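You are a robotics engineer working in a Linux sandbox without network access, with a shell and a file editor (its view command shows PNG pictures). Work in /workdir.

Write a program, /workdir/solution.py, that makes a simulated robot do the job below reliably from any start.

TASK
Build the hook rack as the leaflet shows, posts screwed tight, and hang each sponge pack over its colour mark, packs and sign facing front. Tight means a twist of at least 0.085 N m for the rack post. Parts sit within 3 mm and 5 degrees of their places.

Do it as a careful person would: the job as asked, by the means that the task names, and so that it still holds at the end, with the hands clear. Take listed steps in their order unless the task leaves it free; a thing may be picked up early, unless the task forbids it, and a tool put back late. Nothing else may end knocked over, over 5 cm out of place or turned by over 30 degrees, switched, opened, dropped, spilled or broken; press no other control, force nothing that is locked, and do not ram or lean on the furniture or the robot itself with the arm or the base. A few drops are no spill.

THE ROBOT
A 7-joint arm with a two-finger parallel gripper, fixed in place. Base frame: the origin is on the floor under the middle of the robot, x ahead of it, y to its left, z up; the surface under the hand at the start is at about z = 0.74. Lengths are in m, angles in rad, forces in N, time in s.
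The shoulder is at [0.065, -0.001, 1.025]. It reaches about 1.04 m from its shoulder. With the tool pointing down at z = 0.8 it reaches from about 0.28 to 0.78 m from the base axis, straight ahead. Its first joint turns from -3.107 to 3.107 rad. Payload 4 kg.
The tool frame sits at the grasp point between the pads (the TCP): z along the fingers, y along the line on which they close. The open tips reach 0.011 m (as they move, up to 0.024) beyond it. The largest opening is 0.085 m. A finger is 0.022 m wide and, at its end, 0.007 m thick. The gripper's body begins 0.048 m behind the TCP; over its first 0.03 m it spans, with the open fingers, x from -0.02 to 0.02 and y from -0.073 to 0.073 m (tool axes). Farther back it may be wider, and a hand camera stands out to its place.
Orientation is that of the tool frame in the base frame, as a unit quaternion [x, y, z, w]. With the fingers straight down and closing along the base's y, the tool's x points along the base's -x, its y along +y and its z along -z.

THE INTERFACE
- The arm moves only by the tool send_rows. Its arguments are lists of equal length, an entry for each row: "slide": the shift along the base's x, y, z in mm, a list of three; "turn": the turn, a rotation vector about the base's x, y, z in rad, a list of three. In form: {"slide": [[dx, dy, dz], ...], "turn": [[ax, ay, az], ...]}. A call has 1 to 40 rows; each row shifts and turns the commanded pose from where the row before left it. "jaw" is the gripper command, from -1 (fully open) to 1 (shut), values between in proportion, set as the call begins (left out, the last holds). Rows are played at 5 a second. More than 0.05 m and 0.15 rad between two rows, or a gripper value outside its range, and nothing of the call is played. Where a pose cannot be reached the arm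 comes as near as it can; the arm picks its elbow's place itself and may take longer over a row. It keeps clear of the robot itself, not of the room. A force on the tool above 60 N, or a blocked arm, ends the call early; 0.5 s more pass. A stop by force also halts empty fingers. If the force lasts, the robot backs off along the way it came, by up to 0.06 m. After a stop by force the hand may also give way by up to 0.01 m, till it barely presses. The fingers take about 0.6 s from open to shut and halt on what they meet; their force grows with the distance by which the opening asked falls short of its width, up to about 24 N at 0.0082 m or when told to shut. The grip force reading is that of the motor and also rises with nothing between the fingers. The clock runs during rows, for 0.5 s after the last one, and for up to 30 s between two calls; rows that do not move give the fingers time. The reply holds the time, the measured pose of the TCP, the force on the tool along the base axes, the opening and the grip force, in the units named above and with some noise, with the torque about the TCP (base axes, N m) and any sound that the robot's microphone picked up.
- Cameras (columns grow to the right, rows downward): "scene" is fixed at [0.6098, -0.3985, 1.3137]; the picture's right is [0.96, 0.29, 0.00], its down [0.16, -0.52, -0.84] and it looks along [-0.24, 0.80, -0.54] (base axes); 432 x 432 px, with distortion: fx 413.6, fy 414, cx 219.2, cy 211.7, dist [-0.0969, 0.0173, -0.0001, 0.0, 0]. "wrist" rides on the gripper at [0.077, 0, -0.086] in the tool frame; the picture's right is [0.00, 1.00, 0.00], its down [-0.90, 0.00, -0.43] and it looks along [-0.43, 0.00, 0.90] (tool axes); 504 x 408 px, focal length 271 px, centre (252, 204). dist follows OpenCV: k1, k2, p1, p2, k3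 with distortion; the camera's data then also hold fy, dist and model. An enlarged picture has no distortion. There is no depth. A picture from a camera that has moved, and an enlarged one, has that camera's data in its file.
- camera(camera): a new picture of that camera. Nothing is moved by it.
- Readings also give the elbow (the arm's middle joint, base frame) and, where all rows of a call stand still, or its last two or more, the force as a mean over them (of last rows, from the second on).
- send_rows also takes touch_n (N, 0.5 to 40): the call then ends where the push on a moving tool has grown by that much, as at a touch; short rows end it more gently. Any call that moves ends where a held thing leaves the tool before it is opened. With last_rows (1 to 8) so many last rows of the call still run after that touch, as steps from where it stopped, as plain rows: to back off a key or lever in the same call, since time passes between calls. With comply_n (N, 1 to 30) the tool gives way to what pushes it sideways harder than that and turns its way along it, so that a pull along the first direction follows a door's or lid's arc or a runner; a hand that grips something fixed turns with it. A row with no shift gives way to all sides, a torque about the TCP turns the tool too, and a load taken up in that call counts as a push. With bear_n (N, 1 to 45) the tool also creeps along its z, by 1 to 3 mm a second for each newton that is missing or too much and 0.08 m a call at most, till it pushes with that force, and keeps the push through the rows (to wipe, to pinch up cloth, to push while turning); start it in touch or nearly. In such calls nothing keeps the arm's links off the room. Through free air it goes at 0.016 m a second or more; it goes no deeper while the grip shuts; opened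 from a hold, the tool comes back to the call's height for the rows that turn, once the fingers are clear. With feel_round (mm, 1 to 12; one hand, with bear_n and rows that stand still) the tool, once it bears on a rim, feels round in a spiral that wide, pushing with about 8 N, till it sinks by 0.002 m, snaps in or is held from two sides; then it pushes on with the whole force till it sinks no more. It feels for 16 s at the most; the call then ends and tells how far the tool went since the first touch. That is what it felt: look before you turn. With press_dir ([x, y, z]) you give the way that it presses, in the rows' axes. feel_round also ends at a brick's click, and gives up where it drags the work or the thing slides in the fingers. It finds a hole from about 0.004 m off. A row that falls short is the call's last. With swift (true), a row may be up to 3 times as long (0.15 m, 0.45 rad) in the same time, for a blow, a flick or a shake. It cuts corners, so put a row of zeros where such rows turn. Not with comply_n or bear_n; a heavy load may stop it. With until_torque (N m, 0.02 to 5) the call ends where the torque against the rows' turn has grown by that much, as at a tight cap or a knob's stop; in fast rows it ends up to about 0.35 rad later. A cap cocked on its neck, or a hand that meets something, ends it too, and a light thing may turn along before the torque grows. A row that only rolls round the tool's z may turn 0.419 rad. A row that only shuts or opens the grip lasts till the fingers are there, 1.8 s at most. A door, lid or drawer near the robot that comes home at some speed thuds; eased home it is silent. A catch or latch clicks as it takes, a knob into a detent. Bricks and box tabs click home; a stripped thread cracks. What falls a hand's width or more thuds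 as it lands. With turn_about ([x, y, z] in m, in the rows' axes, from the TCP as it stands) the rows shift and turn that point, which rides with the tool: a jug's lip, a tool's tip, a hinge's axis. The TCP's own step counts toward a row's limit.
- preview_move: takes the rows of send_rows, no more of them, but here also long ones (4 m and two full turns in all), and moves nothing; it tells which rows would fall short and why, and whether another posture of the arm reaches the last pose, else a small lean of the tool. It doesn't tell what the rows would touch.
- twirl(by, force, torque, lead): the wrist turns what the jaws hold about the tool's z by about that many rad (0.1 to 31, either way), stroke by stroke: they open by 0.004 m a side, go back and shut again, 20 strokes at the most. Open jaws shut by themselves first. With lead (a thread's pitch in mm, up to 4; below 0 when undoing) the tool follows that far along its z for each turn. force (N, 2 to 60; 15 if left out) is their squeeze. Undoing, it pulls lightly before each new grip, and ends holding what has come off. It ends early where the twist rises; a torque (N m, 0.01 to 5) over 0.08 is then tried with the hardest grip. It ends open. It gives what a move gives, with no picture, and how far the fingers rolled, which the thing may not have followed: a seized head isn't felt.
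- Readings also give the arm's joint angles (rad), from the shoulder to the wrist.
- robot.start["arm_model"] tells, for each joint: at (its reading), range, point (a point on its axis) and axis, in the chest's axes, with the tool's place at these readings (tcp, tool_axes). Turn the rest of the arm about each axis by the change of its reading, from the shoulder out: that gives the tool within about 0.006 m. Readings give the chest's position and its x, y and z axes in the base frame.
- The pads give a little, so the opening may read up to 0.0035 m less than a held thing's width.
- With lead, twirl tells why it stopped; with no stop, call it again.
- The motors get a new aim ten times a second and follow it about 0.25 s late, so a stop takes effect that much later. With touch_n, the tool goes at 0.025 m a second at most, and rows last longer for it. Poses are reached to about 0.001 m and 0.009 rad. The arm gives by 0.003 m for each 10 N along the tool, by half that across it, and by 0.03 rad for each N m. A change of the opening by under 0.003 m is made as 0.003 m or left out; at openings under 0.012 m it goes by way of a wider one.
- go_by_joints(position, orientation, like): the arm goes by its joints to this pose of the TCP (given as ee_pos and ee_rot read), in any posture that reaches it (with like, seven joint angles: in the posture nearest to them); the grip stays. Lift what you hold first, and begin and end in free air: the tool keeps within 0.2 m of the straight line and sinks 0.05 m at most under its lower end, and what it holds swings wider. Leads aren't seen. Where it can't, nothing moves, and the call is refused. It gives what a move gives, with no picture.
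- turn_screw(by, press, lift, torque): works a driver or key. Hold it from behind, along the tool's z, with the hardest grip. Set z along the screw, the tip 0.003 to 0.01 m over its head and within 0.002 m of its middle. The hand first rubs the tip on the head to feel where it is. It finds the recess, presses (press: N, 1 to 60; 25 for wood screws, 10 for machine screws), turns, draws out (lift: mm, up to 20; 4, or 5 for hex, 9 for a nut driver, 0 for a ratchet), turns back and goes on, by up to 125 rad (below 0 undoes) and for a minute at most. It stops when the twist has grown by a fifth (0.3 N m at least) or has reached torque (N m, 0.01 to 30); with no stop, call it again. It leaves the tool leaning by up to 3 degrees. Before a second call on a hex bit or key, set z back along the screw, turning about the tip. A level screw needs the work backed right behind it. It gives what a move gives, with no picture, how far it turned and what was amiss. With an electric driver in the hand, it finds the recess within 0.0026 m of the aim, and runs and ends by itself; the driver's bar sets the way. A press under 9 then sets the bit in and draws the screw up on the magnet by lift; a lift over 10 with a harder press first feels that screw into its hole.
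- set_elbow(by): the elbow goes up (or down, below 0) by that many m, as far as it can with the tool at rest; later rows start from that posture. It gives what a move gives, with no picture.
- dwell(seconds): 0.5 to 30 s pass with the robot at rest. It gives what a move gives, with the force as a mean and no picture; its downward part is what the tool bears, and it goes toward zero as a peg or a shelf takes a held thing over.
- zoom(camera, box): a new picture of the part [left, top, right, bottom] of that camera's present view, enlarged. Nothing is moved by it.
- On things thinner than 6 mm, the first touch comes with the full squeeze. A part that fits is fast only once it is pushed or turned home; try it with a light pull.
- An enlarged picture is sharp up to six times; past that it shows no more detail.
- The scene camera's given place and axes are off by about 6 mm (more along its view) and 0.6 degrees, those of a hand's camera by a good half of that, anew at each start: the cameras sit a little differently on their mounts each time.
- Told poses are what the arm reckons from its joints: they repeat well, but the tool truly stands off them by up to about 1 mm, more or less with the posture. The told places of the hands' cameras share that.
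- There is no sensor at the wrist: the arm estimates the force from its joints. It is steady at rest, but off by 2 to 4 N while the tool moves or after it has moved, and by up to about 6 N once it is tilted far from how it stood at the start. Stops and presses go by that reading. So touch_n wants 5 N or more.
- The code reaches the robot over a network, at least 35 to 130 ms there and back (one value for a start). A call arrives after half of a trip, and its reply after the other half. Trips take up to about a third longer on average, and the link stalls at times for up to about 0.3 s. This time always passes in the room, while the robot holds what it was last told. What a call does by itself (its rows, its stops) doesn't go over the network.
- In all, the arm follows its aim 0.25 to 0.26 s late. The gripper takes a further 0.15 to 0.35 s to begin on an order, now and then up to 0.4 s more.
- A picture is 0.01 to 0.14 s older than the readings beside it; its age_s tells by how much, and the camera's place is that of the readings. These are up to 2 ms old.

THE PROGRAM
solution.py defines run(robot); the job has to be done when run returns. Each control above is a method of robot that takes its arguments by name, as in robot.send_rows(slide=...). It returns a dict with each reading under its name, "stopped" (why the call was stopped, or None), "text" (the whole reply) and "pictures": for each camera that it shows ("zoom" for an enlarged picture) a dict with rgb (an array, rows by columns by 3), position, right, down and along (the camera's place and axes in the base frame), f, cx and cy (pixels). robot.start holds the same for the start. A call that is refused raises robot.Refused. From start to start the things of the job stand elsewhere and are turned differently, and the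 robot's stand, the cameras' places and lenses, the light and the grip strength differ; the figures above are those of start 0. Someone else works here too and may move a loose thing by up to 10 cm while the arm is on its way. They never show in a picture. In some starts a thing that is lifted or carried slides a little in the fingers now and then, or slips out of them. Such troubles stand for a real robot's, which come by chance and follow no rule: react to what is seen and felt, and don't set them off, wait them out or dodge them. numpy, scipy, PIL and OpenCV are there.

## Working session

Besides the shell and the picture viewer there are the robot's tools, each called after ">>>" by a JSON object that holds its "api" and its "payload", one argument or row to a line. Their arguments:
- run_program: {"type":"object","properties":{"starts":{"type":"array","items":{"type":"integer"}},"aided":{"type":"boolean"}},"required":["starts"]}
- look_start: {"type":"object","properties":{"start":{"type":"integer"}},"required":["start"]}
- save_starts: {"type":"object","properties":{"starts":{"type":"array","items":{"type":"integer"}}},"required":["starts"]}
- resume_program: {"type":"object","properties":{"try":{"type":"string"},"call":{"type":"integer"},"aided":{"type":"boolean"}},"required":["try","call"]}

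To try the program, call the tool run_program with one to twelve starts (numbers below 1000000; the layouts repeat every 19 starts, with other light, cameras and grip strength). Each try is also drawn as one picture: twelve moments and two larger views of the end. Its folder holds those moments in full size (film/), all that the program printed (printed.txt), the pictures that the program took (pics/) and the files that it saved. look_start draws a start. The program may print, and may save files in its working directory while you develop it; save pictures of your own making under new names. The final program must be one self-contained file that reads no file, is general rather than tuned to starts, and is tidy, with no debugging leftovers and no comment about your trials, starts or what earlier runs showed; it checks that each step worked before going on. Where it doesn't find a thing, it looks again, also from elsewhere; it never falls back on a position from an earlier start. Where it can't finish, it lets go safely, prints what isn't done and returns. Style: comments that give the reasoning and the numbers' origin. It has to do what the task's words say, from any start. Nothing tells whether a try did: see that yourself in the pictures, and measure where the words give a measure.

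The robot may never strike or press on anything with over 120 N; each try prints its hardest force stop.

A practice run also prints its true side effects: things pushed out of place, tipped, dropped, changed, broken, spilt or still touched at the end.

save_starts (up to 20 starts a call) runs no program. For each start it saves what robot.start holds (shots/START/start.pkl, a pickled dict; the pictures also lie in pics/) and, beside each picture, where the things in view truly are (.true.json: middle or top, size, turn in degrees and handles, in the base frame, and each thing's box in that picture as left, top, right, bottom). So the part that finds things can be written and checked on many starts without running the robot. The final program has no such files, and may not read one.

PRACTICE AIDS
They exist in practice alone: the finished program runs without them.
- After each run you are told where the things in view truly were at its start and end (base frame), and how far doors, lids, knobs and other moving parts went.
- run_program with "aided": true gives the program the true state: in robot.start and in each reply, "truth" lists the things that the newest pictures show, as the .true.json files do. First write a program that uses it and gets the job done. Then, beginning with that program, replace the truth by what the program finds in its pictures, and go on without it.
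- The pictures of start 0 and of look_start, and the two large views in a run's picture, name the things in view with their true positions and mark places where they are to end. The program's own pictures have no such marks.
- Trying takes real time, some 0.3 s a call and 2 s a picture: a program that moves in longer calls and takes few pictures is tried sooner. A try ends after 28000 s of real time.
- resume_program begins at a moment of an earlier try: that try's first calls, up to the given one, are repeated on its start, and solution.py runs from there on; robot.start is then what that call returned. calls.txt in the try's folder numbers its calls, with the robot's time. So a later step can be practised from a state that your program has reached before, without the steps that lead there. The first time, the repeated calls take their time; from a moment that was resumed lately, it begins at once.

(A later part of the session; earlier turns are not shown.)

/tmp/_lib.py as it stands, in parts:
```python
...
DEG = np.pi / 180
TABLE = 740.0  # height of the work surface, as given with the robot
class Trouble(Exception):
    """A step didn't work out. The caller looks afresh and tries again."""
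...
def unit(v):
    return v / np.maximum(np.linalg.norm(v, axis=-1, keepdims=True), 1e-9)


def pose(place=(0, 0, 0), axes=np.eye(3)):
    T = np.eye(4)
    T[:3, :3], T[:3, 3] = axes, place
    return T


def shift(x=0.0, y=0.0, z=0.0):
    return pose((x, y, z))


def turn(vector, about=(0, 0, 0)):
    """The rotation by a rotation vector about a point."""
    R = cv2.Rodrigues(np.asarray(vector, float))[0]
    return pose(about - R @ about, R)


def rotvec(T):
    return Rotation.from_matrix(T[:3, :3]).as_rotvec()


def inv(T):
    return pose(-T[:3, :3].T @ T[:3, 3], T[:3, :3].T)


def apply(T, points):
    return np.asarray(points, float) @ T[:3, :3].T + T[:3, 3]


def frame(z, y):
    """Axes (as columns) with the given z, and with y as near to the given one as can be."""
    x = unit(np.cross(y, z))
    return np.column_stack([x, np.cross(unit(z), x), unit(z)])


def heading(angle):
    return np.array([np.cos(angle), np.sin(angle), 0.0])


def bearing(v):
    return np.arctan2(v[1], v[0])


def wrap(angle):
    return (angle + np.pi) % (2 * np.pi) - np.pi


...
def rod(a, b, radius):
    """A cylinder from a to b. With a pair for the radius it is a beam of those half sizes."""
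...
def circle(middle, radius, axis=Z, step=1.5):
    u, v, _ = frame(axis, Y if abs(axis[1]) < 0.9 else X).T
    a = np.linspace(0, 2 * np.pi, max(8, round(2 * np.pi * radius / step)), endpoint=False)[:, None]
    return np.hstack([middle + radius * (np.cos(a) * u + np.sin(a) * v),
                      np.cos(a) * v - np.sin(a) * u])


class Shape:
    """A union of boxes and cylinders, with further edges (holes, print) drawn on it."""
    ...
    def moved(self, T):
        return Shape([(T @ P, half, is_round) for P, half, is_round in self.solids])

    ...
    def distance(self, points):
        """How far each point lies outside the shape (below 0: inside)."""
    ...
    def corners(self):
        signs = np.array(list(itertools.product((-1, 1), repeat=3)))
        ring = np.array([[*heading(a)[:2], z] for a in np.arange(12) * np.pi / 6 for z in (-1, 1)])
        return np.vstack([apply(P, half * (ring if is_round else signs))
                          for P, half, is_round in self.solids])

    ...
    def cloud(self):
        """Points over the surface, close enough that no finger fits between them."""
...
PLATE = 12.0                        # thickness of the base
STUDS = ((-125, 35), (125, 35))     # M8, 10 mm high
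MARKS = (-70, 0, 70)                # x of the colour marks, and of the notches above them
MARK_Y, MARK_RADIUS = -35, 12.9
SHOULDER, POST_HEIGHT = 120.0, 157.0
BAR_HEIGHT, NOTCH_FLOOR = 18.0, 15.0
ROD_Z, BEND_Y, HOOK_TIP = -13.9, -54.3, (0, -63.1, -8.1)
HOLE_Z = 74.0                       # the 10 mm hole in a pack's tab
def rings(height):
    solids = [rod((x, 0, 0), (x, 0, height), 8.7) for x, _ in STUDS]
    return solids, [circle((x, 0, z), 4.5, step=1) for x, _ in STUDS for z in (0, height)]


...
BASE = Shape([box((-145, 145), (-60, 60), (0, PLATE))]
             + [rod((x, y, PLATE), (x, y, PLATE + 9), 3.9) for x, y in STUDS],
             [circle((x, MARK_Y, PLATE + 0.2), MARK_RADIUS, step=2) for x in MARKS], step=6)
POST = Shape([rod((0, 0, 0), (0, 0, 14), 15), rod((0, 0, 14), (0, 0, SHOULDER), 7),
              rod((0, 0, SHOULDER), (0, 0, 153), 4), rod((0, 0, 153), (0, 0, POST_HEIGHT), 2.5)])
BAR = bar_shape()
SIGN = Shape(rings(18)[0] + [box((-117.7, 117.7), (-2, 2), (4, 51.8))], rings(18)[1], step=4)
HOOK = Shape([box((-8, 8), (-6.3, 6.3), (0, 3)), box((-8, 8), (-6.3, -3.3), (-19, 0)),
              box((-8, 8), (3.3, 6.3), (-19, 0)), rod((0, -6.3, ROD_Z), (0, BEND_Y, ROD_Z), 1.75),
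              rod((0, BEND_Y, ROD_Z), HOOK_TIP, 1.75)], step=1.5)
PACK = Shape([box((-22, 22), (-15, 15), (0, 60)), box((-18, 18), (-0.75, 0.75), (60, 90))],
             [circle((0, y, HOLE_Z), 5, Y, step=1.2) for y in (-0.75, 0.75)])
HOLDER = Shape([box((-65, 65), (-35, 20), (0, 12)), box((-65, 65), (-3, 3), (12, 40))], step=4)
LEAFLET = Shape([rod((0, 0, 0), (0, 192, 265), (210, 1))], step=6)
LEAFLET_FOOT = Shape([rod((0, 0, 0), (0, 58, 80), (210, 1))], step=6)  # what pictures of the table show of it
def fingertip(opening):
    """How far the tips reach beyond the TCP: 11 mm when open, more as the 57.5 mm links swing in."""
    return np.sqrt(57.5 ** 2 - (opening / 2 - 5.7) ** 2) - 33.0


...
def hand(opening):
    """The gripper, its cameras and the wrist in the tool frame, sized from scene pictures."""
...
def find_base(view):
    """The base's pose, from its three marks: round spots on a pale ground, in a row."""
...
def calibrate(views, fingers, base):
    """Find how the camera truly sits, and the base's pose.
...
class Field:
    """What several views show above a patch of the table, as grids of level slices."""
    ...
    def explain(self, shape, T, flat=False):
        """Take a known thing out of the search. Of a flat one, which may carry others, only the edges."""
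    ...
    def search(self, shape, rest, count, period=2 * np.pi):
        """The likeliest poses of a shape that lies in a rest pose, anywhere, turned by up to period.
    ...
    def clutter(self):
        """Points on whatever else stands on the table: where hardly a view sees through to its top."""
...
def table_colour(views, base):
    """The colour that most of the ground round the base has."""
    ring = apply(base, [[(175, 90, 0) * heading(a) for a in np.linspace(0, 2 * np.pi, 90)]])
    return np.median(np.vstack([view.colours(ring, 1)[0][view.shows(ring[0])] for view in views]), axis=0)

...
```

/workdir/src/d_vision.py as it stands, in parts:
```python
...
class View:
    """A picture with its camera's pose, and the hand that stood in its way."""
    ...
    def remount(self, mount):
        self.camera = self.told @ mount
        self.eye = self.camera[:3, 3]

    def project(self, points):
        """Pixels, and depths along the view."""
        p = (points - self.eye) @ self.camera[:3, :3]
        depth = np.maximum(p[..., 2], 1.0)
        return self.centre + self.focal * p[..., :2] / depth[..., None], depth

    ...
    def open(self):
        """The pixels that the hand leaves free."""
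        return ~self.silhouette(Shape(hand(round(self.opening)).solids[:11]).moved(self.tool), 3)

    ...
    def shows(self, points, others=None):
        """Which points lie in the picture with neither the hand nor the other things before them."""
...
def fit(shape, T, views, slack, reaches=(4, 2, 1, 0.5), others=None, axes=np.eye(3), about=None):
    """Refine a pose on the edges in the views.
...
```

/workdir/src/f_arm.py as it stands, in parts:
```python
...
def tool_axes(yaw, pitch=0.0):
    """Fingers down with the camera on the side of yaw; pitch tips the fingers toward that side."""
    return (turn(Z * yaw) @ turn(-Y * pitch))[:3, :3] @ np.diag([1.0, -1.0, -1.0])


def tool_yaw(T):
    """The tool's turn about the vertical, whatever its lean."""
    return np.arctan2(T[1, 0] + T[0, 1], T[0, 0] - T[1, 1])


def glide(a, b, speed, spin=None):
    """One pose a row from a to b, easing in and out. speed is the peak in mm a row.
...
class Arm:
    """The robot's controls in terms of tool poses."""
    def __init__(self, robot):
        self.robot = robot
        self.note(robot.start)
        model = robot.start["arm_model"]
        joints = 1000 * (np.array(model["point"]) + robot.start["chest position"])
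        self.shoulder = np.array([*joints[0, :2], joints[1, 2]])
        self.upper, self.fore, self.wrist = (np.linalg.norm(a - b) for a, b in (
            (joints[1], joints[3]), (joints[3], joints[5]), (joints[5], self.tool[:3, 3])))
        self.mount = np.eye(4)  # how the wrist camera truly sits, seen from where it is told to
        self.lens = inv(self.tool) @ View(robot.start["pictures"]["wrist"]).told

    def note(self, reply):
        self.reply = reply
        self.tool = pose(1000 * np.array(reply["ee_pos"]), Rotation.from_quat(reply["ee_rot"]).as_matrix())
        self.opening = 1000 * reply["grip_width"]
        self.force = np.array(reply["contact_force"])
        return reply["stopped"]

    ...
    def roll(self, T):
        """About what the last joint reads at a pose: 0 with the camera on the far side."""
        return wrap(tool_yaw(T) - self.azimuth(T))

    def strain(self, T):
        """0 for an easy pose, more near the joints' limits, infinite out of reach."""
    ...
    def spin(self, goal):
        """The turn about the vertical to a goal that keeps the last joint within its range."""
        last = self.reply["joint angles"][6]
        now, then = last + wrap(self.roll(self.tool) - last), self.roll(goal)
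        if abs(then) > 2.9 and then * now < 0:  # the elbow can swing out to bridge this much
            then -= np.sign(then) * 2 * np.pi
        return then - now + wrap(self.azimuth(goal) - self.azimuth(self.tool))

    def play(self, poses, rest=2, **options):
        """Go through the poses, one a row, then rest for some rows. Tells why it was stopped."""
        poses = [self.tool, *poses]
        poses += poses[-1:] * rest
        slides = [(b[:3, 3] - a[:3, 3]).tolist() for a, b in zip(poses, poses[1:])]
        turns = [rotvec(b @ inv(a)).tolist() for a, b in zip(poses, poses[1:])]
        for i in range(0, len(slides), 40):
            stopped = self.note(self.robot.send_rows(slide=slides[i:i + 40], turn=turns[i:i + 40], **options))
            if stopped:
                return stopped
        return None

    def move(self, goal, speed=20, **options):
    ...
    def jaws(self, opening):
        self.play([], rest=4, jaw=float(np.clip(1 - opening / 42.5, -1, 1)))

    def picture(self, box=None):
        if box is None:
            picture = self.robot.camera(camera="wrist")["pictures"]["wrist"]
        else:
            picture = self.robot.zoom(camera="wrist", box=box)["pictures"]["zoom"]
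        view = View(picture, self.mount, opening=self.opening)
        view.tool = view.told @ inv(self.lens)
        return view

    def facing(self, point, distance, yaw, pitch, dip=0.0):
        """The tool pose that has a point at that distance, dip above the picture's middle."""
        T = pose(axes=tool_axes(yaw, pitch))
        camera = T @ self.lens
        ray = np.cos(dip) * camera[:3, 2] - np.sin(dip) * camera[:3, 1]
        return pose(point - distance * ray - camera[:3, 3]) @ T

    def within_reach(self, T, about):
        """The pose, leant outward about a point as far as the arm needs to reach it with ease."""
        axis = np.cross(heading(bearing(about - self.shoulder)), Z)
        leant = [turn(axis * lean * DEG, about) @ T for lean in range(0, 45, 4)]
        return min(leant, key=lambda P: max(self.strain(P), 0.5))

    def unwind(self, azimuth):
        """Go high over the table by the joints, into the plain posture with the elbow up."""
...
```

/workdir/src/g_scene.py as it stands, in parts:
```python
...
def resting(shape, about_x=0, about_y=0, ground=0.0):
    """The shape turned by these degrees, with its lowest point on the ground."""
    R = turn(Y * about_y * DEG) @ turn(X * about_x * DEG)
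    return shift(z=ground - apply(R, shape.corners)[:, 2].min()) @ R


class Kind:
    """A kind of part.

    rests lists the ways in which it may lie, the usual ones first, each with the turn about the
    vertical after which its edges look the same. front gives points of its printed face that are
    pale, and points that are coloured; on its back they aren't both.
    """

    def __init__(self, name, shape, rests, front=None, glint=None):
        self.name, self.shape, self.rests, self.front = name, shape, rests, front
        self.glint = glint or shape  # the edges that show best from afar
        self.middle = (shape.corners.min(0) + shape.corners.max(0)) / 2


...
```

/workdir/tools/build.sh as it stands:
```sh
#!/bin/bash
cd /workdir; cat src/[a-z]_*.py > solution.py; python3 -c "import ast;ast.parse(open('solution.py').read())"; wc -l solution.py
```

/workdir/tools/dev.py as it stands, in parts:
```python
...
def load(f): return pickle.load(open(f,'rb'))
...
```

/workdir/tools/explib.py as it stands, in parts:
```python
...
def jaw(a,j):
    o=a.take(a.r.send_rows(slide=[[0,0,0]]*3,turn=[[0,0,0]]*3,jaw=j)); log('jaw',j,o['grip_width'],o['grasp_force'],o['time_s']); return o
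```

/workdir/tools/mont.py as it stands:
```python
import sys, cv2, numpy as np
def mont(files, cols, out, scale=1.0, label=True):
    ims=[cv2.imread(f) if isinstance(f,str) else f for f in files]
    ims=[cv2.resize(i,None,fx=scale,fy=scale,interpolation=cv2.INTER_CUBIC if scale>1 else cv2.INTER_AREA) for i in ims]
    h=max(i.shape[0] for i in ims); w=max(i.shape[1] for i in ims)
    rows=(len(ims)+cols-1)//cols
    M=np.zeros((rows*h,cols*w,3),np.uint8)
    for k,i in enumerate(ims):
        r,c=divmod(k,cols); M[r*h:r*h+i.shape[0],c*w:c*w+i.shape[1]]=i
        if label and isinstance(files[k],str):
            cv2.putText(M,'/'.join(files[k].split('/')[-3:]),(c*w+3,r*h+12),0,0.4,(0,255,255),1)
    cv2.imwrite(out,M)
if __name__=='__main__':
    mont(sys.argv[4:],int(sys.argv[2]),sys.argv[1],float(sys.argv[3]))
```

```bash
cd /workdir && python3 - <<'E'
s=open('src/g_scene.py').read()
a=s.index('class Kind:'); 
s=s[:a]+'''class Grip:
    """A way to hold a part: the tool's pose in the part's frame.

    The fingertips end depth beyond the point, come from above but for a lean (in degrees) about the
    line on which they close, and open to gap first. Not every grip will do for fitting the part.
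    """

    def __init__(self, point, closing, lean, width, depth, cost, fits, play):
        approach = turn(closing * lean * DEG)[:3, :3] @ -Z
        self.tool = pose(point + approach * (depth - fingertip(width)), frame(approach, closing))
        self.width, self.gap, self.fits = width, width + 2 * play, fits
        self.cost = cost + abs(lean) / 40 + (8 - play) / 6


def grips(point, closing, leans, width, depth, cost=0.0, fits=True):
    """Grips with the camera on either side, and with ample or little room for the fingers."""
    return [Grip(np.array(point), side * closing, side * lean, width, depth, cost, fits, play)
            for lean in leans for side in (1, -1) for play in (8, 4)]


def either(*angles):
    return sorted({*angles, *(-a for a in angles)})


class Kind:
    """A kind of part.

    rests lists the ways in which it may lie, the usual ones first, each with the turn about the
    vertical after which its edges look the same. spins are the turns about its own z that make no
    difference to the job. sure is the least share of edges that a clear view of it confirms. front
    gives points of its printed face that are pale and points that are coloured; on its back they
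    aren't both. glint is a shape with the edges that show best from afar.
    """

    def __init__(self, name, shape, rests, sure, holds=(), spins=(0,), front=None, glint=None):
        self.name, self.shape, self.rests, self.sure = name, shape, rests, sure
        self.holds, self.spins, self.front, self.glint = holds, spins, front, glint or shape
        self.middle = (shape.corners.min(0) + shape.corners.max(0)) / 2

    @cached_property
    def grips(self):
        """Those of the holds in which the open hand stays clear of the part itself."""
        return [grip for grip in self.holds
                if hand(round(grip.gap)).distance(apply(inv(grip.tool), self.shape.cloud)).min() > 1.5]


HALF, FULL = np.pi, 2 * np.pi
# A post can be screwed in only if it is held from above. Leaning grips, near its centre of mass,
# serve to stand it up or to fetch it from afar.
POSTS = Kind("post", POST, [(resting(POST), 0), (resting(POST, 94), FULL)], 0.33,
             grips((0, 0, 96), X, [0], 14, 0)
             + grips((0, 0, 100), X, either(30, 45), 14, 10, 0.5, False)
             + grips((0, 0, 55), X, either(40, 50, 60, 75), 14, 2, 0, False)
             + grips((0, 0, 55), X, either(90), 14, 8, 0, False),
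             spins=np.arange(24) * 15 * DEG,
             glint=Shape([rod((0, 0, 0), (0, 0, 14), 15), rod((0, 0, 14), (0, 0, SHOULDER), 5),
                          rod((0, 0, SHOULDER), (0, 0, POST_HEIGHT), 3.2)], step=1))
# Bar and sign are held off their middle, toward the camera, so that it sees one of the rings.
BARS = Kind("bar", BAR, [(resting(BAR), HALF), (resting(BAR, 90), FULL)], 0.6,
            [g for x in (-42, 42) for g in grips((x, 0, 3), Y, [0], 6, 0) + grips((x, 0, 6), Y, either(15, 30), 6, 0)
             if g.tool[0, 0] * x > 0], spins=(0, HALF))
SIGNS = Kind("sign", SIGN, [(resting(SIGN), HALF), (resting(SIGN, 101), FULL)], 0.6,
             [g for x in (-42, 42) for g in grips((x, 0, 22), Y, either(0, 15, 30), 4, 0) if g.tool[0, 0] * x > 0],
             front=([(x, -2, 28) for x in (-98, -82, 82, 98)], [(x, -2, 40) for x in (-62, -55, 55, 62)]))
PACKS = Kind("pack", PACK, [(resting(PACK), HALF), (resting(PACK, 90), FULL), (resting(PACK, 0, 90), FULL)], 0.5,
             grips((0, 0, 45), X, either(0, 15, 30, 45, 60), 44, 6)
             + grips((0, 0, 35), Y, either(0, 30, 45, 60, 90), 30, 6, 1, False),
             front=([(x, -15, z) for x in (-11, 11) for z in (37, 42)],
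                    [(x, -15, z) for x in (-3, 3) for z in (17, 20)]))
# A hook is held across its saddle, with the fingertips short of its rod.
HOOKS = Kind("hook", HOOK, [(shift(z=40) @ turn(X * 3 * DEG), FULL), (resting(HOOK, 18), FULL)]
             + [(resting(HOOK, *angles, ground), FULL) for ground in (0, PLATE)
                for angles in ((4, 0), (0, 90), (0, -90), (-9, 180))], 0.44,
             grips((0, 0, ROD_Z), Y, either(0, 15, 30, 45, 60), 12.6, -4.7)
             + grips((0, 0, 2), Y, either(90), 12.6, 3, 0, False)
             + grips((0, 0, -5), X, either(0, 20), 16, 6, 1, False))
HOLDERS = Kind("holder", HOLDER, [(resting(HOLDER), FULL)], 0.5)
STOCK = ((SIGNS, 1), (BARS, 1), (PACKS, 3), (POSTS, 2), (HOOKS, 3), (HOLDERS, 1))


class Thing:
    """A part with its pose, and how well the last pictures of it matched."""

    def __init__(self, kind, T, score=1.0):
        self.kind, self.pose, self.score = kind, T, score
        self.colour = None

    @property
    def middle(self):
        return apply(self.pose, self.kind.middle)

    @property
    def solid(self):
        return self.kind.shape.moved(self.pose)

    def overlaps(self, other):
        return (other.solid.distance(apply(self.pose, self.kind.shape.cloud[::3])) < 0.5).mean() > 0.12

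    def remeasured(self, views, others):
        """The part as these views show it. Only a hook is taken to lean on things."""
        free = 6 if self.kind is HOOKS else 1
        return Thing(self.kind, *fit(self.kind.shape, self.pose, views, (3, 3, free, free, free, 3),
                                     (3, 1.5, 0.7), others))

    def read_print(self, views, others):
        """Turn the pose so that the print is on its front, and note the colour.

        Gives how plain it was: a square view of one face is worth 0.35.
        """
        evidence, colours = 0.0, []
        for view, side in itertools.product(views, (1, -1)):
            points = apply(self.pose, np.array(self.kind.front) * [1, side, 1])
            squarely = -side * self.pose[:3, 1] @ unit(view.eye - self.middle)
            if squarely > 0.25 and view.shows(points.reshape(-1, 3), others).all():
                rgb = view.colours(points) + 1
                pale, coloured = (1 - rgb.min(2) / rgb.max(2)).mean(1)
                evidence += side * squarely * np.clip(0.65 - pale / coloured, -0.35, 0.35)
        if evidence < 0:
            self.pose = self.pose @ turn(Z * HALF)
        return abs(evidence)


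def nearest_views(views, point, count=5):
    return sorted((v for v in views if v.shows(point[None])[0]),
                  key=lambda v: np.linalg.norm(v.eye - point) / v.focal)[:count]


def hue(views, points, others=None):
    """The most strongly coloured of what the points show, as a direction that shade and glare don't change."""
    rgb = np.vstack([view.colours(points[None])[0][view.shows(points, others)] for view in views])
    rgb = rgb[np.argsort(np.ptp(rgb, axis=1))[len(rgb) // 2:]]
    return unit(np.median(unit(rgb - rgb.mean(1, keepdims=True)), axis=0))


class Scene:
    """Everything known about the table."""

    def __init__(self, base):
        self.base = base
        self.leaflet = None
        self.loose, self.fitted = [], {}
        self.clutter = np.zeros((0, 3))
        self.table_colour = None
        self.mirages = []  # matches from afar that a close look didn't bear out

    def things(self, without=None):
        return [t for t in [*self.loose, *self.fitted.values()] if t is not without]

    def shapes(self, without=None):
        return ([(BASE, self.base)] + [(LEAFLET, self.leaflet)] * (self.leaflet is not None)
                + [(t.kind.shape, t.pose) for t in self.things(without)])

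    def others(self, without=None):
        """All that may hide a thing."""
        return Shape([solid for shape, T in self.shapes(without) for solid in shape.moved(T).solids])

    def obstacles(self, without=None):
        return np.vstack([self.clutter] + [apply(T, shape.cloud) for shape, T in self.shapes(without)])

    def move_rack(self, base):
        for thing in self.fitted.values():
            thing.pose = base @ inv(self.base) @ thing.pose
        self.base = base

    def take_stock(self, views, middle, half):
        """Check the loose parts that the views show, and search them for the ones that are missing."""
        for thing in list(self.loose):
            near = nearest_views(views, thing.middle)
            if len(near) > 1 and np.all(np.abs(apply(inv(middle), thing.middle)[:2]) < half):
                now = thing.remeasured(near, self.others(thing))
                thing.pose, thing.score = now.pose, now.score
                if now.score < 0.8 * thing.kind.sure:
                    self.loose.remove(thing)
        field = Field(views, middle, half, self.table_colour)
        for shape, T in self.shapes():
            field.explain(shape, T, flat=shape in (BASE, HOLDER))
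        for kind, count in STOCK:
            missing = count - sum(t.kind is kind for t in self.things())
            for thing in self.identify(field, kind, missing) if missing > 0 else []:
                if kind is PACKS:
                    thing.colour = hue(nearest_views(views, thing.middle), apply(thing.pose, PACK.cloud[::5]))
                self.loose.append(thing)
                field.explain(kind.shape, thing.pose, flat=kind is HOLDERS)
        LOG('stock', [(t.kind.name, t.middle.round().tolist(), round(float(t.score), 2)) for t in self.loose])
        return field

    def identify(self, field, kind, count):
        """The best matches of a kind that don't share their place with anything."""
        found, others = [], self.others()
        taken = [t for t in self.things() if t.kind is not HOLDERS] + [t for t in self.mirages if t.kind is kind]
        for rest, period in kind.rests:
            for T in field.search(kind.glint if period == FULL else kind.shape, rest, count + 6, period):
                found.append(Thing(kind, T).remeasured(nearest_views(field.views, apply(T, kind.middle)), others))
            best = []
            for thing in sorted(found, key=lambda t: -t.score):
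                if thing.score > 0.7 * kind.sure and not any(thing.overlaps(t) for t in best + taken):
                    best.append(thing)
            if sum(t.score > kind.sure for t in best) >= count:
                break
        return best[:count]


def clearance(points, shape, T):
    """How far a shape at a pose stays from the points and from the table, up to 40 mm."""
    points = apply(inv(T), points)
    points = points[((points > shape.corners.min(0) - 40) & (points < shape.corners.max(0) + 40)).all(1)]
    above = apply(T, shape.corners)[:, 2].min() - TABLE
    return min(40, above, shape.distance(points).min() if len(points) else 40)
'''
open('src/g_scene.py','w').write(s)
s=open('src/f_arm.py').read()
s=s.replace('''        self.play([], rest=4, jaw=float(np.clip(1 - opening / 42.5, -1, 1)))

    def picture(self, box=None):
        if box is None:
            picture = self.robot.camera(camera="wrist")["pictures"]["wrist"]
        else:
            picture = self.robot.zoom(camera="wrist", box=box)["pictures"]["zoom"]
        view = View(picture, self.mount, opening=self.opening)
        view.tool = view.told @ inv(self.lens)
        return view
''','''        self.play([], rest=1, jaw=float(np.clip(1 - opening / 42.5, -1, 1)))

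    def picture(self, of=None):
        """A picture from the wrist, enlarged to frame some points if any are given."""
        if of is None:
            picture = self.robot.camera(camera="wrist")["pictures"]["wrist"]
        else:
            size = np.array(self.whole.rgb.shape[1::-1])
            self.whole.told = self.tool @ self.lens
            self.whole.remount(self.mount)
            pixels = np.clip(self.whole.project(of)[0], 0, size)
            half = size / 2 * np.clip(((np.ptp(pixels, axis=0) + 24) / size).max(), 0.25, 1)
            middle = np.clip((pixels.min(0) + pixels.max(0)) / 2, half, size - half)
            box = np.round([*(middle - half), *(middle + half)]).astype(int).tolist()
            picture = self.robot.zoom(camera="wrist", box=box)["pictures"]["zoom"]
        view = View(picture, self.mount, opening=self.opening)
        view.tool = view.told @ inv(self.lens)
        KEEP(view, picture)
        return view
''')
s=s.replace('''        self.lens = inv(self.tool) @ View(robot.start["pictures"]["wrist"]).told
''','''        self.whole = View(robot.start["pictures"]["wrist"])
        self.lens = inv(self.tool) @ self.whole.told
''')
s=s.replace('''            if stopped:
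                return stopped''','''            if stopped:
                LOG('stopped', self.reply['text'][:600].replace('\\n', '; '))
                return stopped''')
a=s.index("    def facing("); b=s.index("    def within_reach")
s=s[:a]+'''    def viewpoint(self, eye, yaw, pitch):
        """The tool pose that puts the camera at a place, leant further if it is far out."""
        T = pose(axes=tool_axes(yaw, pitch * DEG))
        return self.within_reach(pose(eye - (T @ self.lens)[:3, 3]) @ T, eye)

'''+s[b:]
s=s.replace('''        leant = [turn(axis * lean * DEG, about) @ T for lean in range(0, 45, 4)]
        return min(leant, key=lambda P: max(self.strain(P), 0.5))''','''        leans = sorted(range(-20, 45, 4), key=abs)
        return min((turn(axis * lean * DEG, about) @ T for lean in leans), key=lambda P: max(self.strain(P), 0.3))''')
s=s.replace("leant outward about a point as far as","leant in or out about a point as far as")
open('src/f_arm.py','w').write(s)
E
cat > src/h_job.py <<'E'


# ---------------------------------------------------------------- the job

class Slot:
    """A place in the rack for one part, which comes down into it from a height."""

    def __init__(self, name, kind, place, height=0.0):
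        self.name, self.kind, self.place, self.height = name, kind, place, height


BAR_Y, BAR_Z = STUDS[0][1], PLATE + SHOULDER
SIDES = ("left", "middle", "right")
PACK_Y = -34.0  # the leaflet's view from above has the packs this far in front of the bar
# In the leaflet's order. Each part starts about 10 mm above whatever it goes onto.
SLOTS = ([Slot(f"{side} post", POSTS, shift(x, y, PLATE), 22) for side, (x, y) in zip(SIDES[::2], STUDS)]
         + [Slot("bar", BARS, shift(0, BAR_Y, BAR_Z), 47)]
         + [Slot(f"{side} hook", HOOKS, shift(x, BAR_Y, BAR_Z + NOTCH_FLOOR), 32) for side, x in zip(SIDES, MARKS)]
         + [Slot(f"{side} pack", PACKS, shift(x, BAR_Y + PACK_Y, BAR_Z + NOTCH_FLOOR + ROD_Z - 3.25 - HOLE_Z))
            for side, x in zip(SIDES, MARKS)]
         + [Slot("sign", SIGNS, shift(0, BAR_Y, BAR_Z + BAR_HEIGHT), 29)])
BACK = 50  # how far back along its fingers the hand starts and ends a grip


class Job:
    def __init__(self, robot):
        self.robot, self.arm = robot, Arm(robot)
        self.scene = None
        self.held, self.grip, self.hold = None, None, None  # the part, how it is held, its pose in the tool

    # ------------------------------------------------------------ getting about

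    def body(self):
        shape = hand(round(self.arm.opening))
        return shape + self.held.kind.shape.moved(self.hold) if self.held else shape

    def play(self, poses, **options):
        stopped = self.arm.play(poses, **options)
        if stopped:
            raise Trouble(f"the arm stopped: {stopped}")

    def move(self, goal, speed=20, **options):
        self.play(glide(self.arm.tool, goal, speed), **options)

    def travel(self, goal):
        """Go up, across and down to a pose, no higher than is needed to pass well clear of everything."""
        arm, body = self.arm, self.body()
        points = self.scene.obstacles(self.held) if self.scene else np.zeros((0, 3))
        ends = [(T[:3, 3], clearance(points, body, T) - 1.5) for T in (arm.tool, goal)]

        def clear(T):
            # Near its ends a way may be as tight as they are.
            wanted = min(20, *(room + max(0, np.linalg.norm(T[:3, 3] - end) - 60) / 4 for end, room in ends))
            return arm.strain(T) < np.inf and clearance(points, body, T) >= wanted

        def raised(T, height):
            T = shift(z=max(0, height - T[2, 3])) @ T
            return T if arm.strain(T) < 1.5 else arm.within_reach(T, T[:3, 3])

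        lowest = max(arm.tool[2, 3], goal[2, 3])
        for height in [0, *np.arange(lowest, max(lowest, 1100) + 90, 30)]:
            up, over = (raised(arm.tool, height), raised(goal, height)) if height else (arm.tool, goal)
            spin = arm.spin(goal) - wrap(tool_yaw(up) - tool_yaw(arm.tool)) - wrap(tool_yaw(goal) - tool_yaw(over))
            legs = [(arm.tool, up, None), (up, over, spin), (over, goal, None)]
            if all(clear(T) for a, b, spin in legs for T in glide(a, b, 20, spin)):
                self.play([T for a, b, spin in legs for T in glide(a, b, 30 if self.held else 45, spin)])
                if np.linalg.norm((arm.tool - goal)[:3, 3]) > 4 or np.linalg.norm(rotvec(arm.tool @ inv(goal))) > 0.04:
                    LOG('missed', (arm.tool - goal)[:3, 3], rotvec(arm.tool @ inv(goal)), arm.reply['joint angles'])
                    raise Trouble("the arm fell short of a pose")
                return
        raise Trouble("no clear way for the hand")

    def look_from(self, point, out, aside, up, pitch=15, yaw=0):
        """Bring the camera to a place given from a point, as the robot faces it; higher if there is no room."""
        azimuth = bearing(point - self.arm.shoulder)
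        points, body = self.scene.obstacles(self.held), self.body()
        for more in range(0, 200, 20):
            eye = point + out * heading(azimuth) + aside * heading(azimuth + HALF / 2) + (up + more) * Z
            T = self.arm.viewpoint(eye, azimuth + yaw * DEG, pitch)
            if self.arm.strain(T) < np.inf and clearance(points, body, T) > 25:
                return self.travel(T)
        raise Trouble("no room to look from")

    # ------------------------------------------------------------ finding things

    def prepare(self):
        """Find the base, calibrate the camera on it, and survey the table."""
        arm = self.arm
        start = arm.azimuth(arm.tool)
        arm.unwind(start)
        arm.jaws(85)
        for radius, swing in itertools.product((520, 620, 430), (-20, -40, 0, -60, 20, -80, 40, 60)):
            azimuth = start + swing * DEG
            self.travel(arm.viewpoint(arm.shoulder * [1, 1, 0] + radius * heading(azimuth) + 1180 * Z, azimuth, 22))
            base = find_base(arm.picture())
            if base is not None:
                break
        else:
            raise Trouble("the base is nowhere to be seen")
        self.scene = scene = Scene(base)
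        views, close = [], []
        # From this high the hand clears the posts, and on the robot's side it clears the leaflet.
        marks = apply(base, np.vstack(BASE.drawn)[:, :3])
        for out, aside, pitch, yaw in ((-130, 0, 25, 0), (-20, 150, 0, 80), (-20, -90, 35, 80), (60, 0, 0, 0),
                                       (-20, -150, 0, -80), (-20, 90, 35, -80)):
            self.look_from(marks.mean(0), out, aside, 320, pitch, yaw)
            views.append(arm.picture())
            close.append(arm.picture(marks))
        arm.mount, scene.base, score = calibrate(close, views[0], base)
        LOG('mount', arm.mount[:3, 3], rotvec(arm.mount) * 1000, desc(scene.base), score)
        if score < 0.5:
            raise Trouble("the camera's calibration doesn't fit")
        for view in views:
            view.remount(arm.mount)
        scene.table_colour = table_colour(views, scene.base)
        self.mark_colours = [hue(views, apply(scene.base, circle((x, MARK_Y, PLATE), 6)[:, :3])) for x in MARKS]
        self.survey(views)

    def survey(self, views=(), shift_by=0):
        """Look over the whole table; shift_by moves the viewpoints, to see past what hid something."""
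        scene, views = self.scene, list(views)
        centre = scene.base[:3, 3]
        self.arm.jaws(85)
        for out, aside, pitch in ((20, 280, 18), (20, 0, 18), (20, -280, 18), (-190, -260, 20), (-190, 0, 15), (-190, 260, 20)):
            self.look_from(centre, out + shift_by / 2, aside + shift_by, 400, pitch)
            views.append(self.arm.picture())
        middle = pose((*centre[:2], TABLE)) @ turn(Z * bearing(centre - self.arm.shoulder)) @ shift(x=-30)
        half = (340, 520)
        if scene.leaflet is None:
            field = Field(views, middle, half, scene.table_colour, 4)
            field.explain(BASE, scene.base, flat=True)
            guess = field.search(LEAFLET_FOOT, turn(-Z * 135 * DEG), 1, HALF / 2)[0]  # it faces the robot
            scene.leaflet = fit(LEAFLET_FOOT, guess, views, (5, 5, 0.5, 0.3, 0.3, 2), (4, 2, 1))[0]
        scene.clutter = scene.take_stock(views, middle, half).clutter()

    def close_ups(self, thing, extra=False):
        """Whole and enlarged pictures of a thing, from its left and right."""
        whole, close = [], []
        side = np.sign(np.cross(thing.middle - self.arm.shoulder, self.arm.tool[:3, 3] - thing.middle)[2]) or 1
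        for out, aside, pitch in [(-60, 90 * side, 15), (-60, -90 * side, 15)] + [(90, 0, 0)] * extra:
            self.look_from(thing.middle, out, aside, 220, pitch)
            whole.append(self.arm.picture())
            close.append(self.arm.picture(thing.solid.corners))
        return whole, close

    def candidates(self, slot):
        """The loose parts that could go into a slot, the nearest to it first."""
        things = [t for t in self.scene.loose if t.kind is slot.kind]
        if slot.kind is PACKS:
            wanted = MARKS.index(round(slot.place[0, 3]))
            things = [t for t in things if np.argmax(np.array(self.mark_colours) @ t.colour) == wanted]
        return sorted(things, key=lambda t: (abs(t.pose[2, 2]) < 0.9, -t.score))

    def locate(self, slot):
        """A loose part for a slot, measured closely just now."""
        scene = self.scene
        for attempt in range(6):
            if not self.candidates(slot):
                self.survey(shift_by=(0, 70, -70)[attempt % 3])
            for thing in self.candidates(slot)[:1]:
                whole, close = self.close_ups(thing, extra=attempt > 1)
                others = scene.others(thing)
                now = thing.remeasured(close, others)
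                LOG('close', slot.name, desc(now.pose), round(now.score, 2), (now.middle - thing.middle), TRUTH(now))
                if now.score > thing.kind.sure:
                    thing.pose, thing.score = now.pose, now.score
                    if not thing.kind.front or thing.read_print(close, others) > 0.08:
                        return thing
                else:
                    scene.loose.remove(thing)
                    scene.take_stock(whole, pose((*thing.middle[:2], TABLE)), (170, 170))
        raise Trouble(f"no {slot.kind.name} to be found")

    # ------------------------------------------------------------ planning a grip

    def route(self, slot):
        """The poses through which a part goes into its slot."""
        place = self.scene.base @ slot.place
        if slot.kind is not PACKS:
            return [shift(z=slot.height) @ place, place]
        # The hole follows the hook's rod over its bent tip, and then sinks onto it.
        hook = self.scene.fitted[slot.name.replace("pack", "hook")].pose
        holes = apply(hook, [np.array(HOOK_TIP) - 14 * Y, HOOK_TIP, (0, BEND_Y, ROD_Z), (0, PACK_Y, ROD_Z),
                             (0, PACK_Y, ROD_Z - 2.7)])
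        return [pose(hole - HOLE_Z * Z, place[:3, :3]) for hole in holes]

    def plan(self, thing, routes, fitting):
        """The easiest grip that takes a part from where it lies along one of the routes.

        Gives the grip, the part's pose as it is to be gripped, and the route; or None.
        """
        arm, points = self.arm, self.scene.obstacles(thing)
        spins = [turn(Z * spin) for spin in thing.kind.spins]
        starts = [[thing.pose @ S] for S in spins]
        routes = [[P @ S for P in route] for route in routes for S in spins]

        def ranked(grip, ways):
            costs = []
            for way in ways:
                first, last = way[0] @ grip.tool, way[-1] @ grip.tool
                if last[2, 2] < -0.2:  # the hand comes from above
                    costs.append((max(map(arm.strain, (first, last, last @ shift(z=-BACK))))
                                  + abs(arm.roll(last)) / 5 + 2 * (1 + last[2, 2]), way))
            return sorted((c for c in costs if c[0] < 8), key=lambda c: c[0])

        def first_clear(grip, ways, opening):
            for cost, way in ways[:40]:
                tools = [P @ grip.tool for P in way]
                if (all(clearance(points, hand(round(grip.width)), T) > 1.5 for T in tools[::-1])
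                        and all(clearance(points, hand(round(opening)), tools[-1] @ shift(z=-back)) > 2
                                for back in (0, 10, 20, 35, BACK))):
                    return cost, way
            return np.inf, None

        options = [(grip, ranked(grip, starts), ranked(grip, routes))
                   for grip in thing.kind.grips if grip.fits or not fitting]
        options = sorted(((grip.cost + a[0][0] + b[0][0], grip, a, b) for grip, a, b in options if a and b),
                         key=lambda option: option[0])
        best, least = None, np.inf
        for bound, grip, a, b in options:
            if bound >= least:
                break
            cost, start = first_clear(grip, a, grip.gap)
            more, route = first_clear(grip, b, grip.width + RELEASE) if start else (np.inf, None)
            if grip.cost + cost + more < least:
                best, least = (grip, start[0], route), grip.cost + cost + more
        LOG('plan', thing.kind.name, fitting, round(least, 2), best and (best[0].width, best[0].gap, best[0].tool[:3, 2].round(2), round(arm.roll(best[1] @ best[0].tool), 2), round(arm.roll(best[2][-1] @ best[0].tool), 2)))
        return best

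    def parking(self, thing, rest):
        """Routes down onto free places of the table that are easy to reach."""
        points = self.scene.obstacles(thing)
        rest = shift(*-apply(rest, thing.kind.middle)[:2]) @ rest
        azimuth = bearing(self.scene.base[:3, 3] - self.arm.shoulder)
        spots = [self.arm.shoulder * [1, 1, 0] + radius * heading(azimuth + swing) + TABLE * Z
                 for radius in range(300, 680, 25) for swing in np.arange(-400, 400, 25) / radius]
        room = [min(60, np.linalg.norm((points - spot)[:, :2], axis=1).min()) for spot in spots]
        order = np.argsort([np.linalg.norm(spot - thing.middle) / 20 - r for spot, r in zip(spots, room)])
        chosen = []
        for i in order[:150]:
            if all(np.linalg.norm(spots[i] - other) > 45 for other in chosen) and len(chosen) < 8:
                chosen.append(spots[i])
        yaws = [0] if thing.kind is POSTS and rest[2, 2] > 0.9 else np.arange(12) * FULL / 12
        places = [pose(spot) @ turn(Z * yaw) @ rest for spot in chosen for yaw in yaws]
        return [[shift(z=25) @ P, P] for P in places if clearance(points, thing.kind.shape, shift(z=16) @ P) > 15
                and thing.kind.shape.distance(apply(inv(P), points[points[:, 2] < TABLE + 20])).min() > 12]

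    # ------------------------------------------------------------ handling a part

    def pick(self, thing, grip, start):
        arm, kind = self.arm, thing.kind
        self.travel(start @ grip.tool @ shift(z=-BACK))
        arm.jaws(grip.gap)
        for back, speed in ((15, 10), (0, 4)):
            # The part may have been moved since it was last seen.
            view = arm.picture(apply(start, kind.shape.corners))
            start, score = fit(kind.shape, start, [view], (1.5, 1.5, 0.2, 0.1, 0.1, 1), (2, 1, 0.5), self.scene.others(thing))
            LOG('hover', back, desc(start), round(score, 2))
            if score < 0.6 * kind.sure:
                raise Trouble(f"the {kind.name} isn't where it was")
            self.move(start @ grip.tool @ shift(z=-back), speed, touch_n=8)
        arm.jaws(grip.width - 4 if kind is PACKS else 0)
        LOG('closed', arm.opening, arm.reply['grasp_force'], arm.force)
        if not grip.width - 5 < arm.opening < grip.width + 2:
            raise Trouble(f"the fingers didn't close on the {kind.name}")
        self.held, self.grip, self.hold = thing, grip, inv(grip.tool)
        self.move(shift(z=35) @ arm.tool, 8)
        LOG('lifted', arm.opening, arm.reply['grasp_force'], arm.force)

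    def measure_hold(self):
        """See how the part lies in the fingers now. Between flat pads it can only slide and swivel."""
        arm, kind = self.arm, self.held.kind
        T = arm.tool @ self.hold
        view = arm.picture(apply(T, kind.shape.corners))
        pads = apply(arm.tool, (0, 0, fingertip(arm.opening) - 8))
        T, score = fit(kind.shape, T, [view], (3, 0.2, 3, 0.5, 4, 0.5), (3, 1.5, 0.7, 0.4),
                       self.scene.others(self.held), arm.tool[:3, :3], pads)
        D = inv(arm.tool) @ T @ self.grip.tool
        LOG('hold', D[:3, 3], rotvec(D) / DEG, round(score, 2))
        if score < 0.6 * kind.sure:
            raise Trouble(f"the {kind.name} isn't in the fingers as it should be")
        self.hold = inv(arm.tool) @ T
        return view

    def lower(self, route, force=7):
        """Take the held part along a route, slowly. Tells how far short of its end a touch stopped it."""
        arm = self.arm
        tools = [arm.tool] + [P @ inv(self.hold) for P in route]
        arm.play([T for a, b in zip(tools, tools[1:]) for T in glide(a, b, 3)], touch_n=force)
        return np.linalg.norm((arm.tool - tools[-1])[:3, 3])

    def let_go(self):
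        arm, thing = self.arm, self.held
        thing.pose = arm.tool @ self.hold
        arm.jaws(self.grip.width + RELEASE)
        self.held = None
        self.move(arm.tool @ shift(z=-BACK), 8)

    def park(self, thing):
        """Set a part down upright on a free place, for when no grip takes it straight to its slot."""
        upright = resting(thing.kind.shape, 4 * (thing.kind is HOOKS))
        as_it_lies = pose(thing.pose[2, 3] * Z, thing.pose[:3, :3])
        for rest in (upright, shift(z=-apply(as_it_lies, thing.kind.shape.corners)[:, 2].min()) @ as_it_lies):
            plan = self.plan(thing, self.parking(thing, rest), False)
            if plan:
                grip, start, route = plan
                self.pick(thing, grip, start)
                self.travel(route[0] @ inv(self.hold))
                self.measure_hold()
                LOG('park short', self.lower([route[0], shift(z=0.3) @ route[-1]]))
                return self.let_go()
        raise Trouble(f"no way to grip the {thing.kind.name}")

    def rack(self):
        """The base with what is fitted to it, as one shape in the base's frame."""
        parts = [(BASE, np.eye(4))] + [(t.kind.shape, inv(self.scene.base) @ t.pose) for t in self.scene.fitted.values()]
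        return Shape([solid for shape, T in parts for solid in shape.moved(T).solids],
                     [np.hstack([apply(T, rows[:, :3]), rows[:, 3:] @ T[:3, :3].T])
                      for shape, T in parts for rows in shape.drawn])

    def install(self, slot):
        arm, scene = self.arm, self.scene
        for _ in range(4):
            thing = self.locate(slot)
            plan = self.plan(thing, [self.route(slot)], True)
            if plan:
                break
            self.park(thing)
        else:
            raise Trouble(f"no grip takes the {thing.kind.name} to its place")
        grip, start, route = plan
        spin = inv(self.route(slot)[0]) @ route[0]
        self.pick(thing, grip, start)
        self.travel(route[0] @ inv(self.hold))
        self.measure_hold()
        self.move(route[0] @ inv(self.hold), 4)
        view = arm.picture()
        base, score = fit(self.rack(), scene.base, [view], (1, 1, 0.1, 0.01, 0.01, 0.2), (2, 1, 0.5),
                          thing.kind.shape.moved(arm.tool @ self.hold))
        LOG('rack', (base - scene.base)[:3, 3], rotvec(base @ inv(scene.base))[2] / DEG, round(score, 2))
        route = [P @ spin for P in self.route(slot)]
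        MARK('before insert ' + slot.name)
        short = self.lower(route)
        LOG('short', short, arm.force, arm.reply['time_s'])
        if slot.kind is POSTS:
            self.screw()
        self.let_go()
        scene.loose.remove(thing)
        scene.fitted[slot.name] = thing
        thing.pose = route[-1]
        whole, close = self.close_ups(thing)
        now = thing.remeasured(close, scene.others(thing))
        D = inv(scene.base @ slot.place @ spin) @ now.pose
        LOG('placed', slot.name, D[:3, 3], rotvec(D) / DEG, round(now.score, 2), arm.reply['time_s'])
        if slot.kind is HOOKS:
            thing.pose = now.pose

    def screw(self):
        arm = self.arm
        for _ in range(4):
            arm.note(self.robot.twirl(by=31, force=20, torque=0.12, lead=1.25))
            LOG('twirl', arm.reply['text'].replace('\n', '; '))
            if arm.reply['stopped']:
                break


RELEASE = 8  # how much wider than a part the fingers open to let it go
E
cat > src/y_debug.py <<'E'

import pickle as _pk, traceback as _tb
_ST={'robot':None,'n':0,'truth':[],'views':[]}
def desc(T): return f"{T[:3,3].round(1)} yaw {bearing(T[:3,0])/DEG:.1f} z{T[:3,2].round(3)}"
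def LOG(*a):
    np.set_printoptions(precision=2,suppress=True,linewidth=200)
    if _ST['robot'] is None: print(*a)
    else: print(f"[{_ST['n']}]",*a,file=open('log.txt','a'))
def MARK(s): LOG('MARK',s)
def KEEP(view,picture):
    if _ST['robot'] is not None:
        _pk.dump(dict(pic={k:v for k,v in picture.items() if k!='rgb'},jpg=cv2.imencode('.png',picture['rgb'])[1],tool=view.tool,opening=view.opening,mount=inv(view.told)@view.camera),open(f"v{_ST['n']:04d}.pkl",'wb'))
def TRUTH(t): return ''
class Counting:
    def __init__(s,r): s.r=r; s.start=r.start; s.Refused=r.Refused; _ST['robot']=r
    def __getattr__(s,k):
        f=getattr(s.r,k)
        def g(**kw):
            _ST['n']+=1
            return f(**kw)
        return g
E
cat > src/z_run.py <<'E'

def run(robot):
    job=Job(Counting(robot))
    try:
        job.prepare()
        for slot in SLOTS[:1]:
            job.install(slot)
    except Exception:
        LOG(_tb.format_exc()); print(_tb.format_exc()[-300:])
E
cat >> tools/dev.py <<'E'
def kept(run,n):
    d=load(glob.glob(f'/workdir/runs/{run}*/v{n:04d}.pkl')[0]); p=dict(d['pic'],rgb=cv2.imdecode(d['jpg'],1))
    return View(p,d['mount'],d['tool'],d['opening'])
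E
bash tools/build.sh; cat > /tmp/m.py <<'E'
exec(open('/workdir/tools/dev.py').read())
for k in (POSTS,BARS,SIGNS,PACKS,HOOKS): print(k.name,len(k.holds),len(k.grips))
E
python3 /tmp/m.py
```

```text
1375 solution.py
post 60 60
bar 20 20
sign 20 20
pack 72 72
hook 56 56
```

>>> {"api": "run_program", "payload": {
  "starts": [5],
  "aided": true
}}

```text
start 5: the program ran to its end; ended at 283 s after 88 calls; force stops 0; side effects: none; picture: runs/007_start5/film.png
truly, at the start (base frame, m): hook rack base middle [0.465, 0.463, 0.751], turned -55.0 degrees; notched bar middle [0.494, 0.606, 0.749], turned -48.0 degrees; saddle hook middle [0.538, 0.224, 0.771], turned -19.0 degrees; saddle hook middle [0.581, 0.21, 0.771], turned -19.0 degrees; saddle hook middle [0.623, 0.196, 0.771], turned -19.0 degrees; pink sponge pack middle [0.25, 0.587, 0.785], turned -64.0 degrees; orange sponge pack middle [0.342, 0.674, 0.785], turned 152.0 degrees; purple sponge pack middle [0.176, 0.486, 0.785], turned -164.0 degrees; hook rack sign middle [0.388, 0.355, 0.766], turned -40.0 degrees; rack post middle [0.688, 0.347, 0.818], turned 100.0 degrees; rack post middle [0.69, 0.267, 0.818], turned 155.0 degrees; hook holder middle [0.588, 0.231, 0.76], turned -19.0 degrees; lip balm middle [0.714, 0.085, 0.773], turned -45.0 degrees; face cream jar middle [0.765, 0.136, 0.762], turned -45.0 degrees; roll-on perfume middle [0.813, 0.184, 0.78], turned -45.0 degrees; serum bottle middle [0.857, 0.228, 0.784], turned -45.0 degrees
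truly, at the end (base frame, m): hook rack base middle [0.465, 0.463, 0.751], turned -55.0 degrees; notched bar middle [0.494, 0.606, 0.749], turned -48.0 degrees; saddle hook middle [0.538, 0.224, 0.771], turned -19.0 degrees; saddle hook middle [0.581, 0.21, 0.771], turned -19.0 degrees; saddle hook middle [0.623, 0.196, 0.771], turned -19.0 degrees; pink sponge pack middle [0.25, 0.587, 0.785], turned -64.0 degrees; orange sponge pack middle [0.342, 0.674, 0.785], turned 152.0 degrees; purple sponge pack middle [0.176, 0.486, 0.785], turned -164.0 degrees; hook rack sign middle [0.388, 0.355, 0.766], turned -40.0 degrees; rack post middle [0.649, 0.335, 0.819], turned 70.0 degrees; rack post middle [0.423, 0.586, 0.831], turned -150.0 degrees; hook holder middle [0.588, 0.231, 0.76], turned -19.0 degrees; hook rack leaflet middle [0.715, 0.63, 0.873], turned -35.0 degrees; address label middle [0.25, 0.759, 0.815], turned -45.0 degrees; label feeder middle [0.294, 0.803, 0.777], turned -45.0 degrees; mascara box middle [0.141, 0.707, 0.751], turned -45.0 degrees
truly, parts that move: brown carton back wall turns from 90 (shut) to 0 (open) degrees: 178 at the start, 178 to 178 on the way, 178 at the end; brown carton right wall turns from 90 (shut) to 0 (open) degrees: 2 at the start, 2 to 2 on the way, 2 at the end; brown carton back bottom flap turns from 90 (shut) to 0 (open) degrees: 0 at the start, 0 to 0 on the way, 0 at the end; brown carton right bottom flap turns from 90 (shut) to 0 (open) degrees: -0 at the start, -0 to -0 on the way, -0 at the end
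```

```bash
cd /workdir && cat runs/007_start5/log.txt | cut -c1-900; tail -22 runs/007_start5/calls.txt | cut -c1-150
```

```text
[27] mount [-3.2  -2.78 -1.95] [-0.12 -2.78 -5.88] [464.  462.5 740.6] yaw -55.4 z[-0.  0.  1.] 0.8255608145011597
[40] stock [('sign', [387.0, 355.0, 766.0], 0.81), ('bar', [493.0, 606.0, 749.0], 0.74), ('pack', [175.0, 486.0, 785.0], 0.7), ('pack', [341.0, 673.0, 786.0], 0.69), ('pack', [249.0, 586.0, 785.0], 0.67), ('post', [687.0, 346.0, 820.0], 0.75), ('post', [689.0, 266.0, 820.0], 0.66), ('hook', [580.0, 210.0, 771.0], 0.54), ('hook', [537.0, 224.0, 770.0], 0.53), ('hook', [622.0, 195.0, 771.0], 0.51), ('holder', [587.0, 230.0, 761.0], 0.74)]
[46] close left post [687.6 346.4 740.4] yaw 45.4 z[ 0. -0.  1.] 0.55 [ 0.64 -0.11 -1.  ] 
[46] plan post True inf None
[46] plan post False 1.97 (14, 30, array([ 0.  ,  0.5 , -0.87]), np.float64(0.03), np.float64(-0.67))
[49] hover 15 [687.4 346.8 740.4] yaw -59.6 z[ 0. -0.  1.] 0.25
[51] hover 0 [687.5 346.9 740.4] yaw -59.6 z[0. 0. 1.] 0.48
[53] closed 14.0 37.0 [-0.1 -0.5  2. ]
[54] lifted 14.0 37.3 [0.1 0.8 0.4]
[56] hold [ 0.31  0.12 -0.61] [ 0.21 -0.5   0.11] 0.5
[57] park short 1.5239389051361174
[65] close left post [689.5 266.2 740.5] yaw 48.5 z[-0.  0.  1.] 0.56 [ 0.14 -0.22 -1.2 ] 
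[65] plan post True 1.76 (14, 30, array([ 0.,  0., -1.]), np.float64(-0.08), np.float64(0.11))
[68] hover 15 [689.7 266.6 740.5] yaw -71.5 z[0. 0. 1.] 0.59
[70] hover 0 [689.6 266.9 740.5] yaw -71.6 z[0. 0. 1.] 0.61
[72] closed 14.0 36.2 [ 0.4 -1.2  2. ]
[73] lifted 14.0 36.9 [ 0.  -1.  -1.1]
[75] hold [-0.99  0.19  0.09] [ 0.01  0.24 -0.  ] 0.58
[77] rack [ 0.04 -0.74  0.04] 0.02147117103718065 0.75
[77] MARK before insert left post
[78] stopped time_s: 152.4; ee_pos: [0.422, 0.5868, 0.8784]; ee_rot: [0.846, 0.533, -0.002, 0.002]; contact_force: [0.6, -0.4, 2.2]; torque: [0.19, 0.26, 0.01]; grip_width: 0.014; grasp_force: 36.6; joint angles: [0.89, 1.169, -0.623, 0.513, 0.569, 1.55, -0.056]; elbow: [0.308, 0.2961, 1.193]; joints allow a turn about the tool's z of: [3.142, -3.142]; chest position: [0.0, 0.0001, 1.0249]; chest axes: [[1.0, 0.0, 0.0], [0.0, 1.0, 0.0], [0.0, 0.0, 1.0]]; stopped in row 13: the force on the tool changed by as much as was asked; the commanded pose now lies on the row's line, as far along as the tool got
[78] short 5.343148147273077 [ 0.6 -0.4  2.2] 152.4
[79] twirl time_s: 213.4; ee_pos: [0.4218, 0.5857, 0.8744]; ee_rot: [-0.672, 0.741, 0.005, 0.001]; contact_force: [0.7, -1.7, 1.5]; mean force: [0.65, -1.31, 1.38]; torque: [0.32, 0.24, 0.04]; grip_width: 0.0216; grasp_force: 0.0; joint angles: [1.065, 1.096, 0.211, 0.585, -0.199, 1.47, -2.616]; elbow: [0.247, 0.325, 1.2159]; chest position: [0.0, 0.0001, 1.0249]; chest axes: [[1.0, 0.0, 0.0], [0.0, 1.0, 0.0], [0.0, 0.0, 1.0]]; fingers rolled: 15.359; strokes: 6
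[80] twirl time_s: 273.8; ee_pos: [0.4218, 0.5861, 0.8735]; ee_rot: [0.846, 0.534, -0.002, 0.0]; contact_force: [1.0, -1.0, 0.5]; mean force: [0.91, -0.96, 0.54]; torque: [0.36, 0.3, -0.05]; grip_width: 0.0216; grasp_force: 0.1; joint angles: [0.979, 1.119, -0.147, 0.545, 0.129, 1.487, 0.07]; elbow: [0.2752, 0.3111, 1.2101]; chest position: [0.0, 0.0001, 1.0249]; chest axes: [[1.0, 0.0, 0.0], [0.0, 1.0, 0.0], [0.0, 0.0, 1.0]]; fingers rolled: 9.617; strokes: 6; stopped: the twist at the wrist rose to the torque asked for
[88] placed left post [-0.11 -0.04  0.51] [-0.03  0.07 -1.99] 0.6 283.2
67 130.2 s send_rows
68 130.3 s zoom
69 132.9 s send_rows
70 133.0 s zoom
71 135.2 s send_rows
72 136.6 s send_rows
73 139.0 s send_rows
74 147.8 s send_rows
75 147.8 s zoom
76 149.1 s send_rows
77 149.2 s camera
78 152.4 s send_rows
79 213.4 s twirl
80 273.8 s twirl
81 274.6 s send_rows
82 277.5 s send_rows
83 280.2 s send_rows
84 280.2 s camera
85 280.3 s zoom
86 283.2 s send_rows
87 283.2 s camera
88 283.3 s zoom
```

View /workdir/runs/007_start5/film.png

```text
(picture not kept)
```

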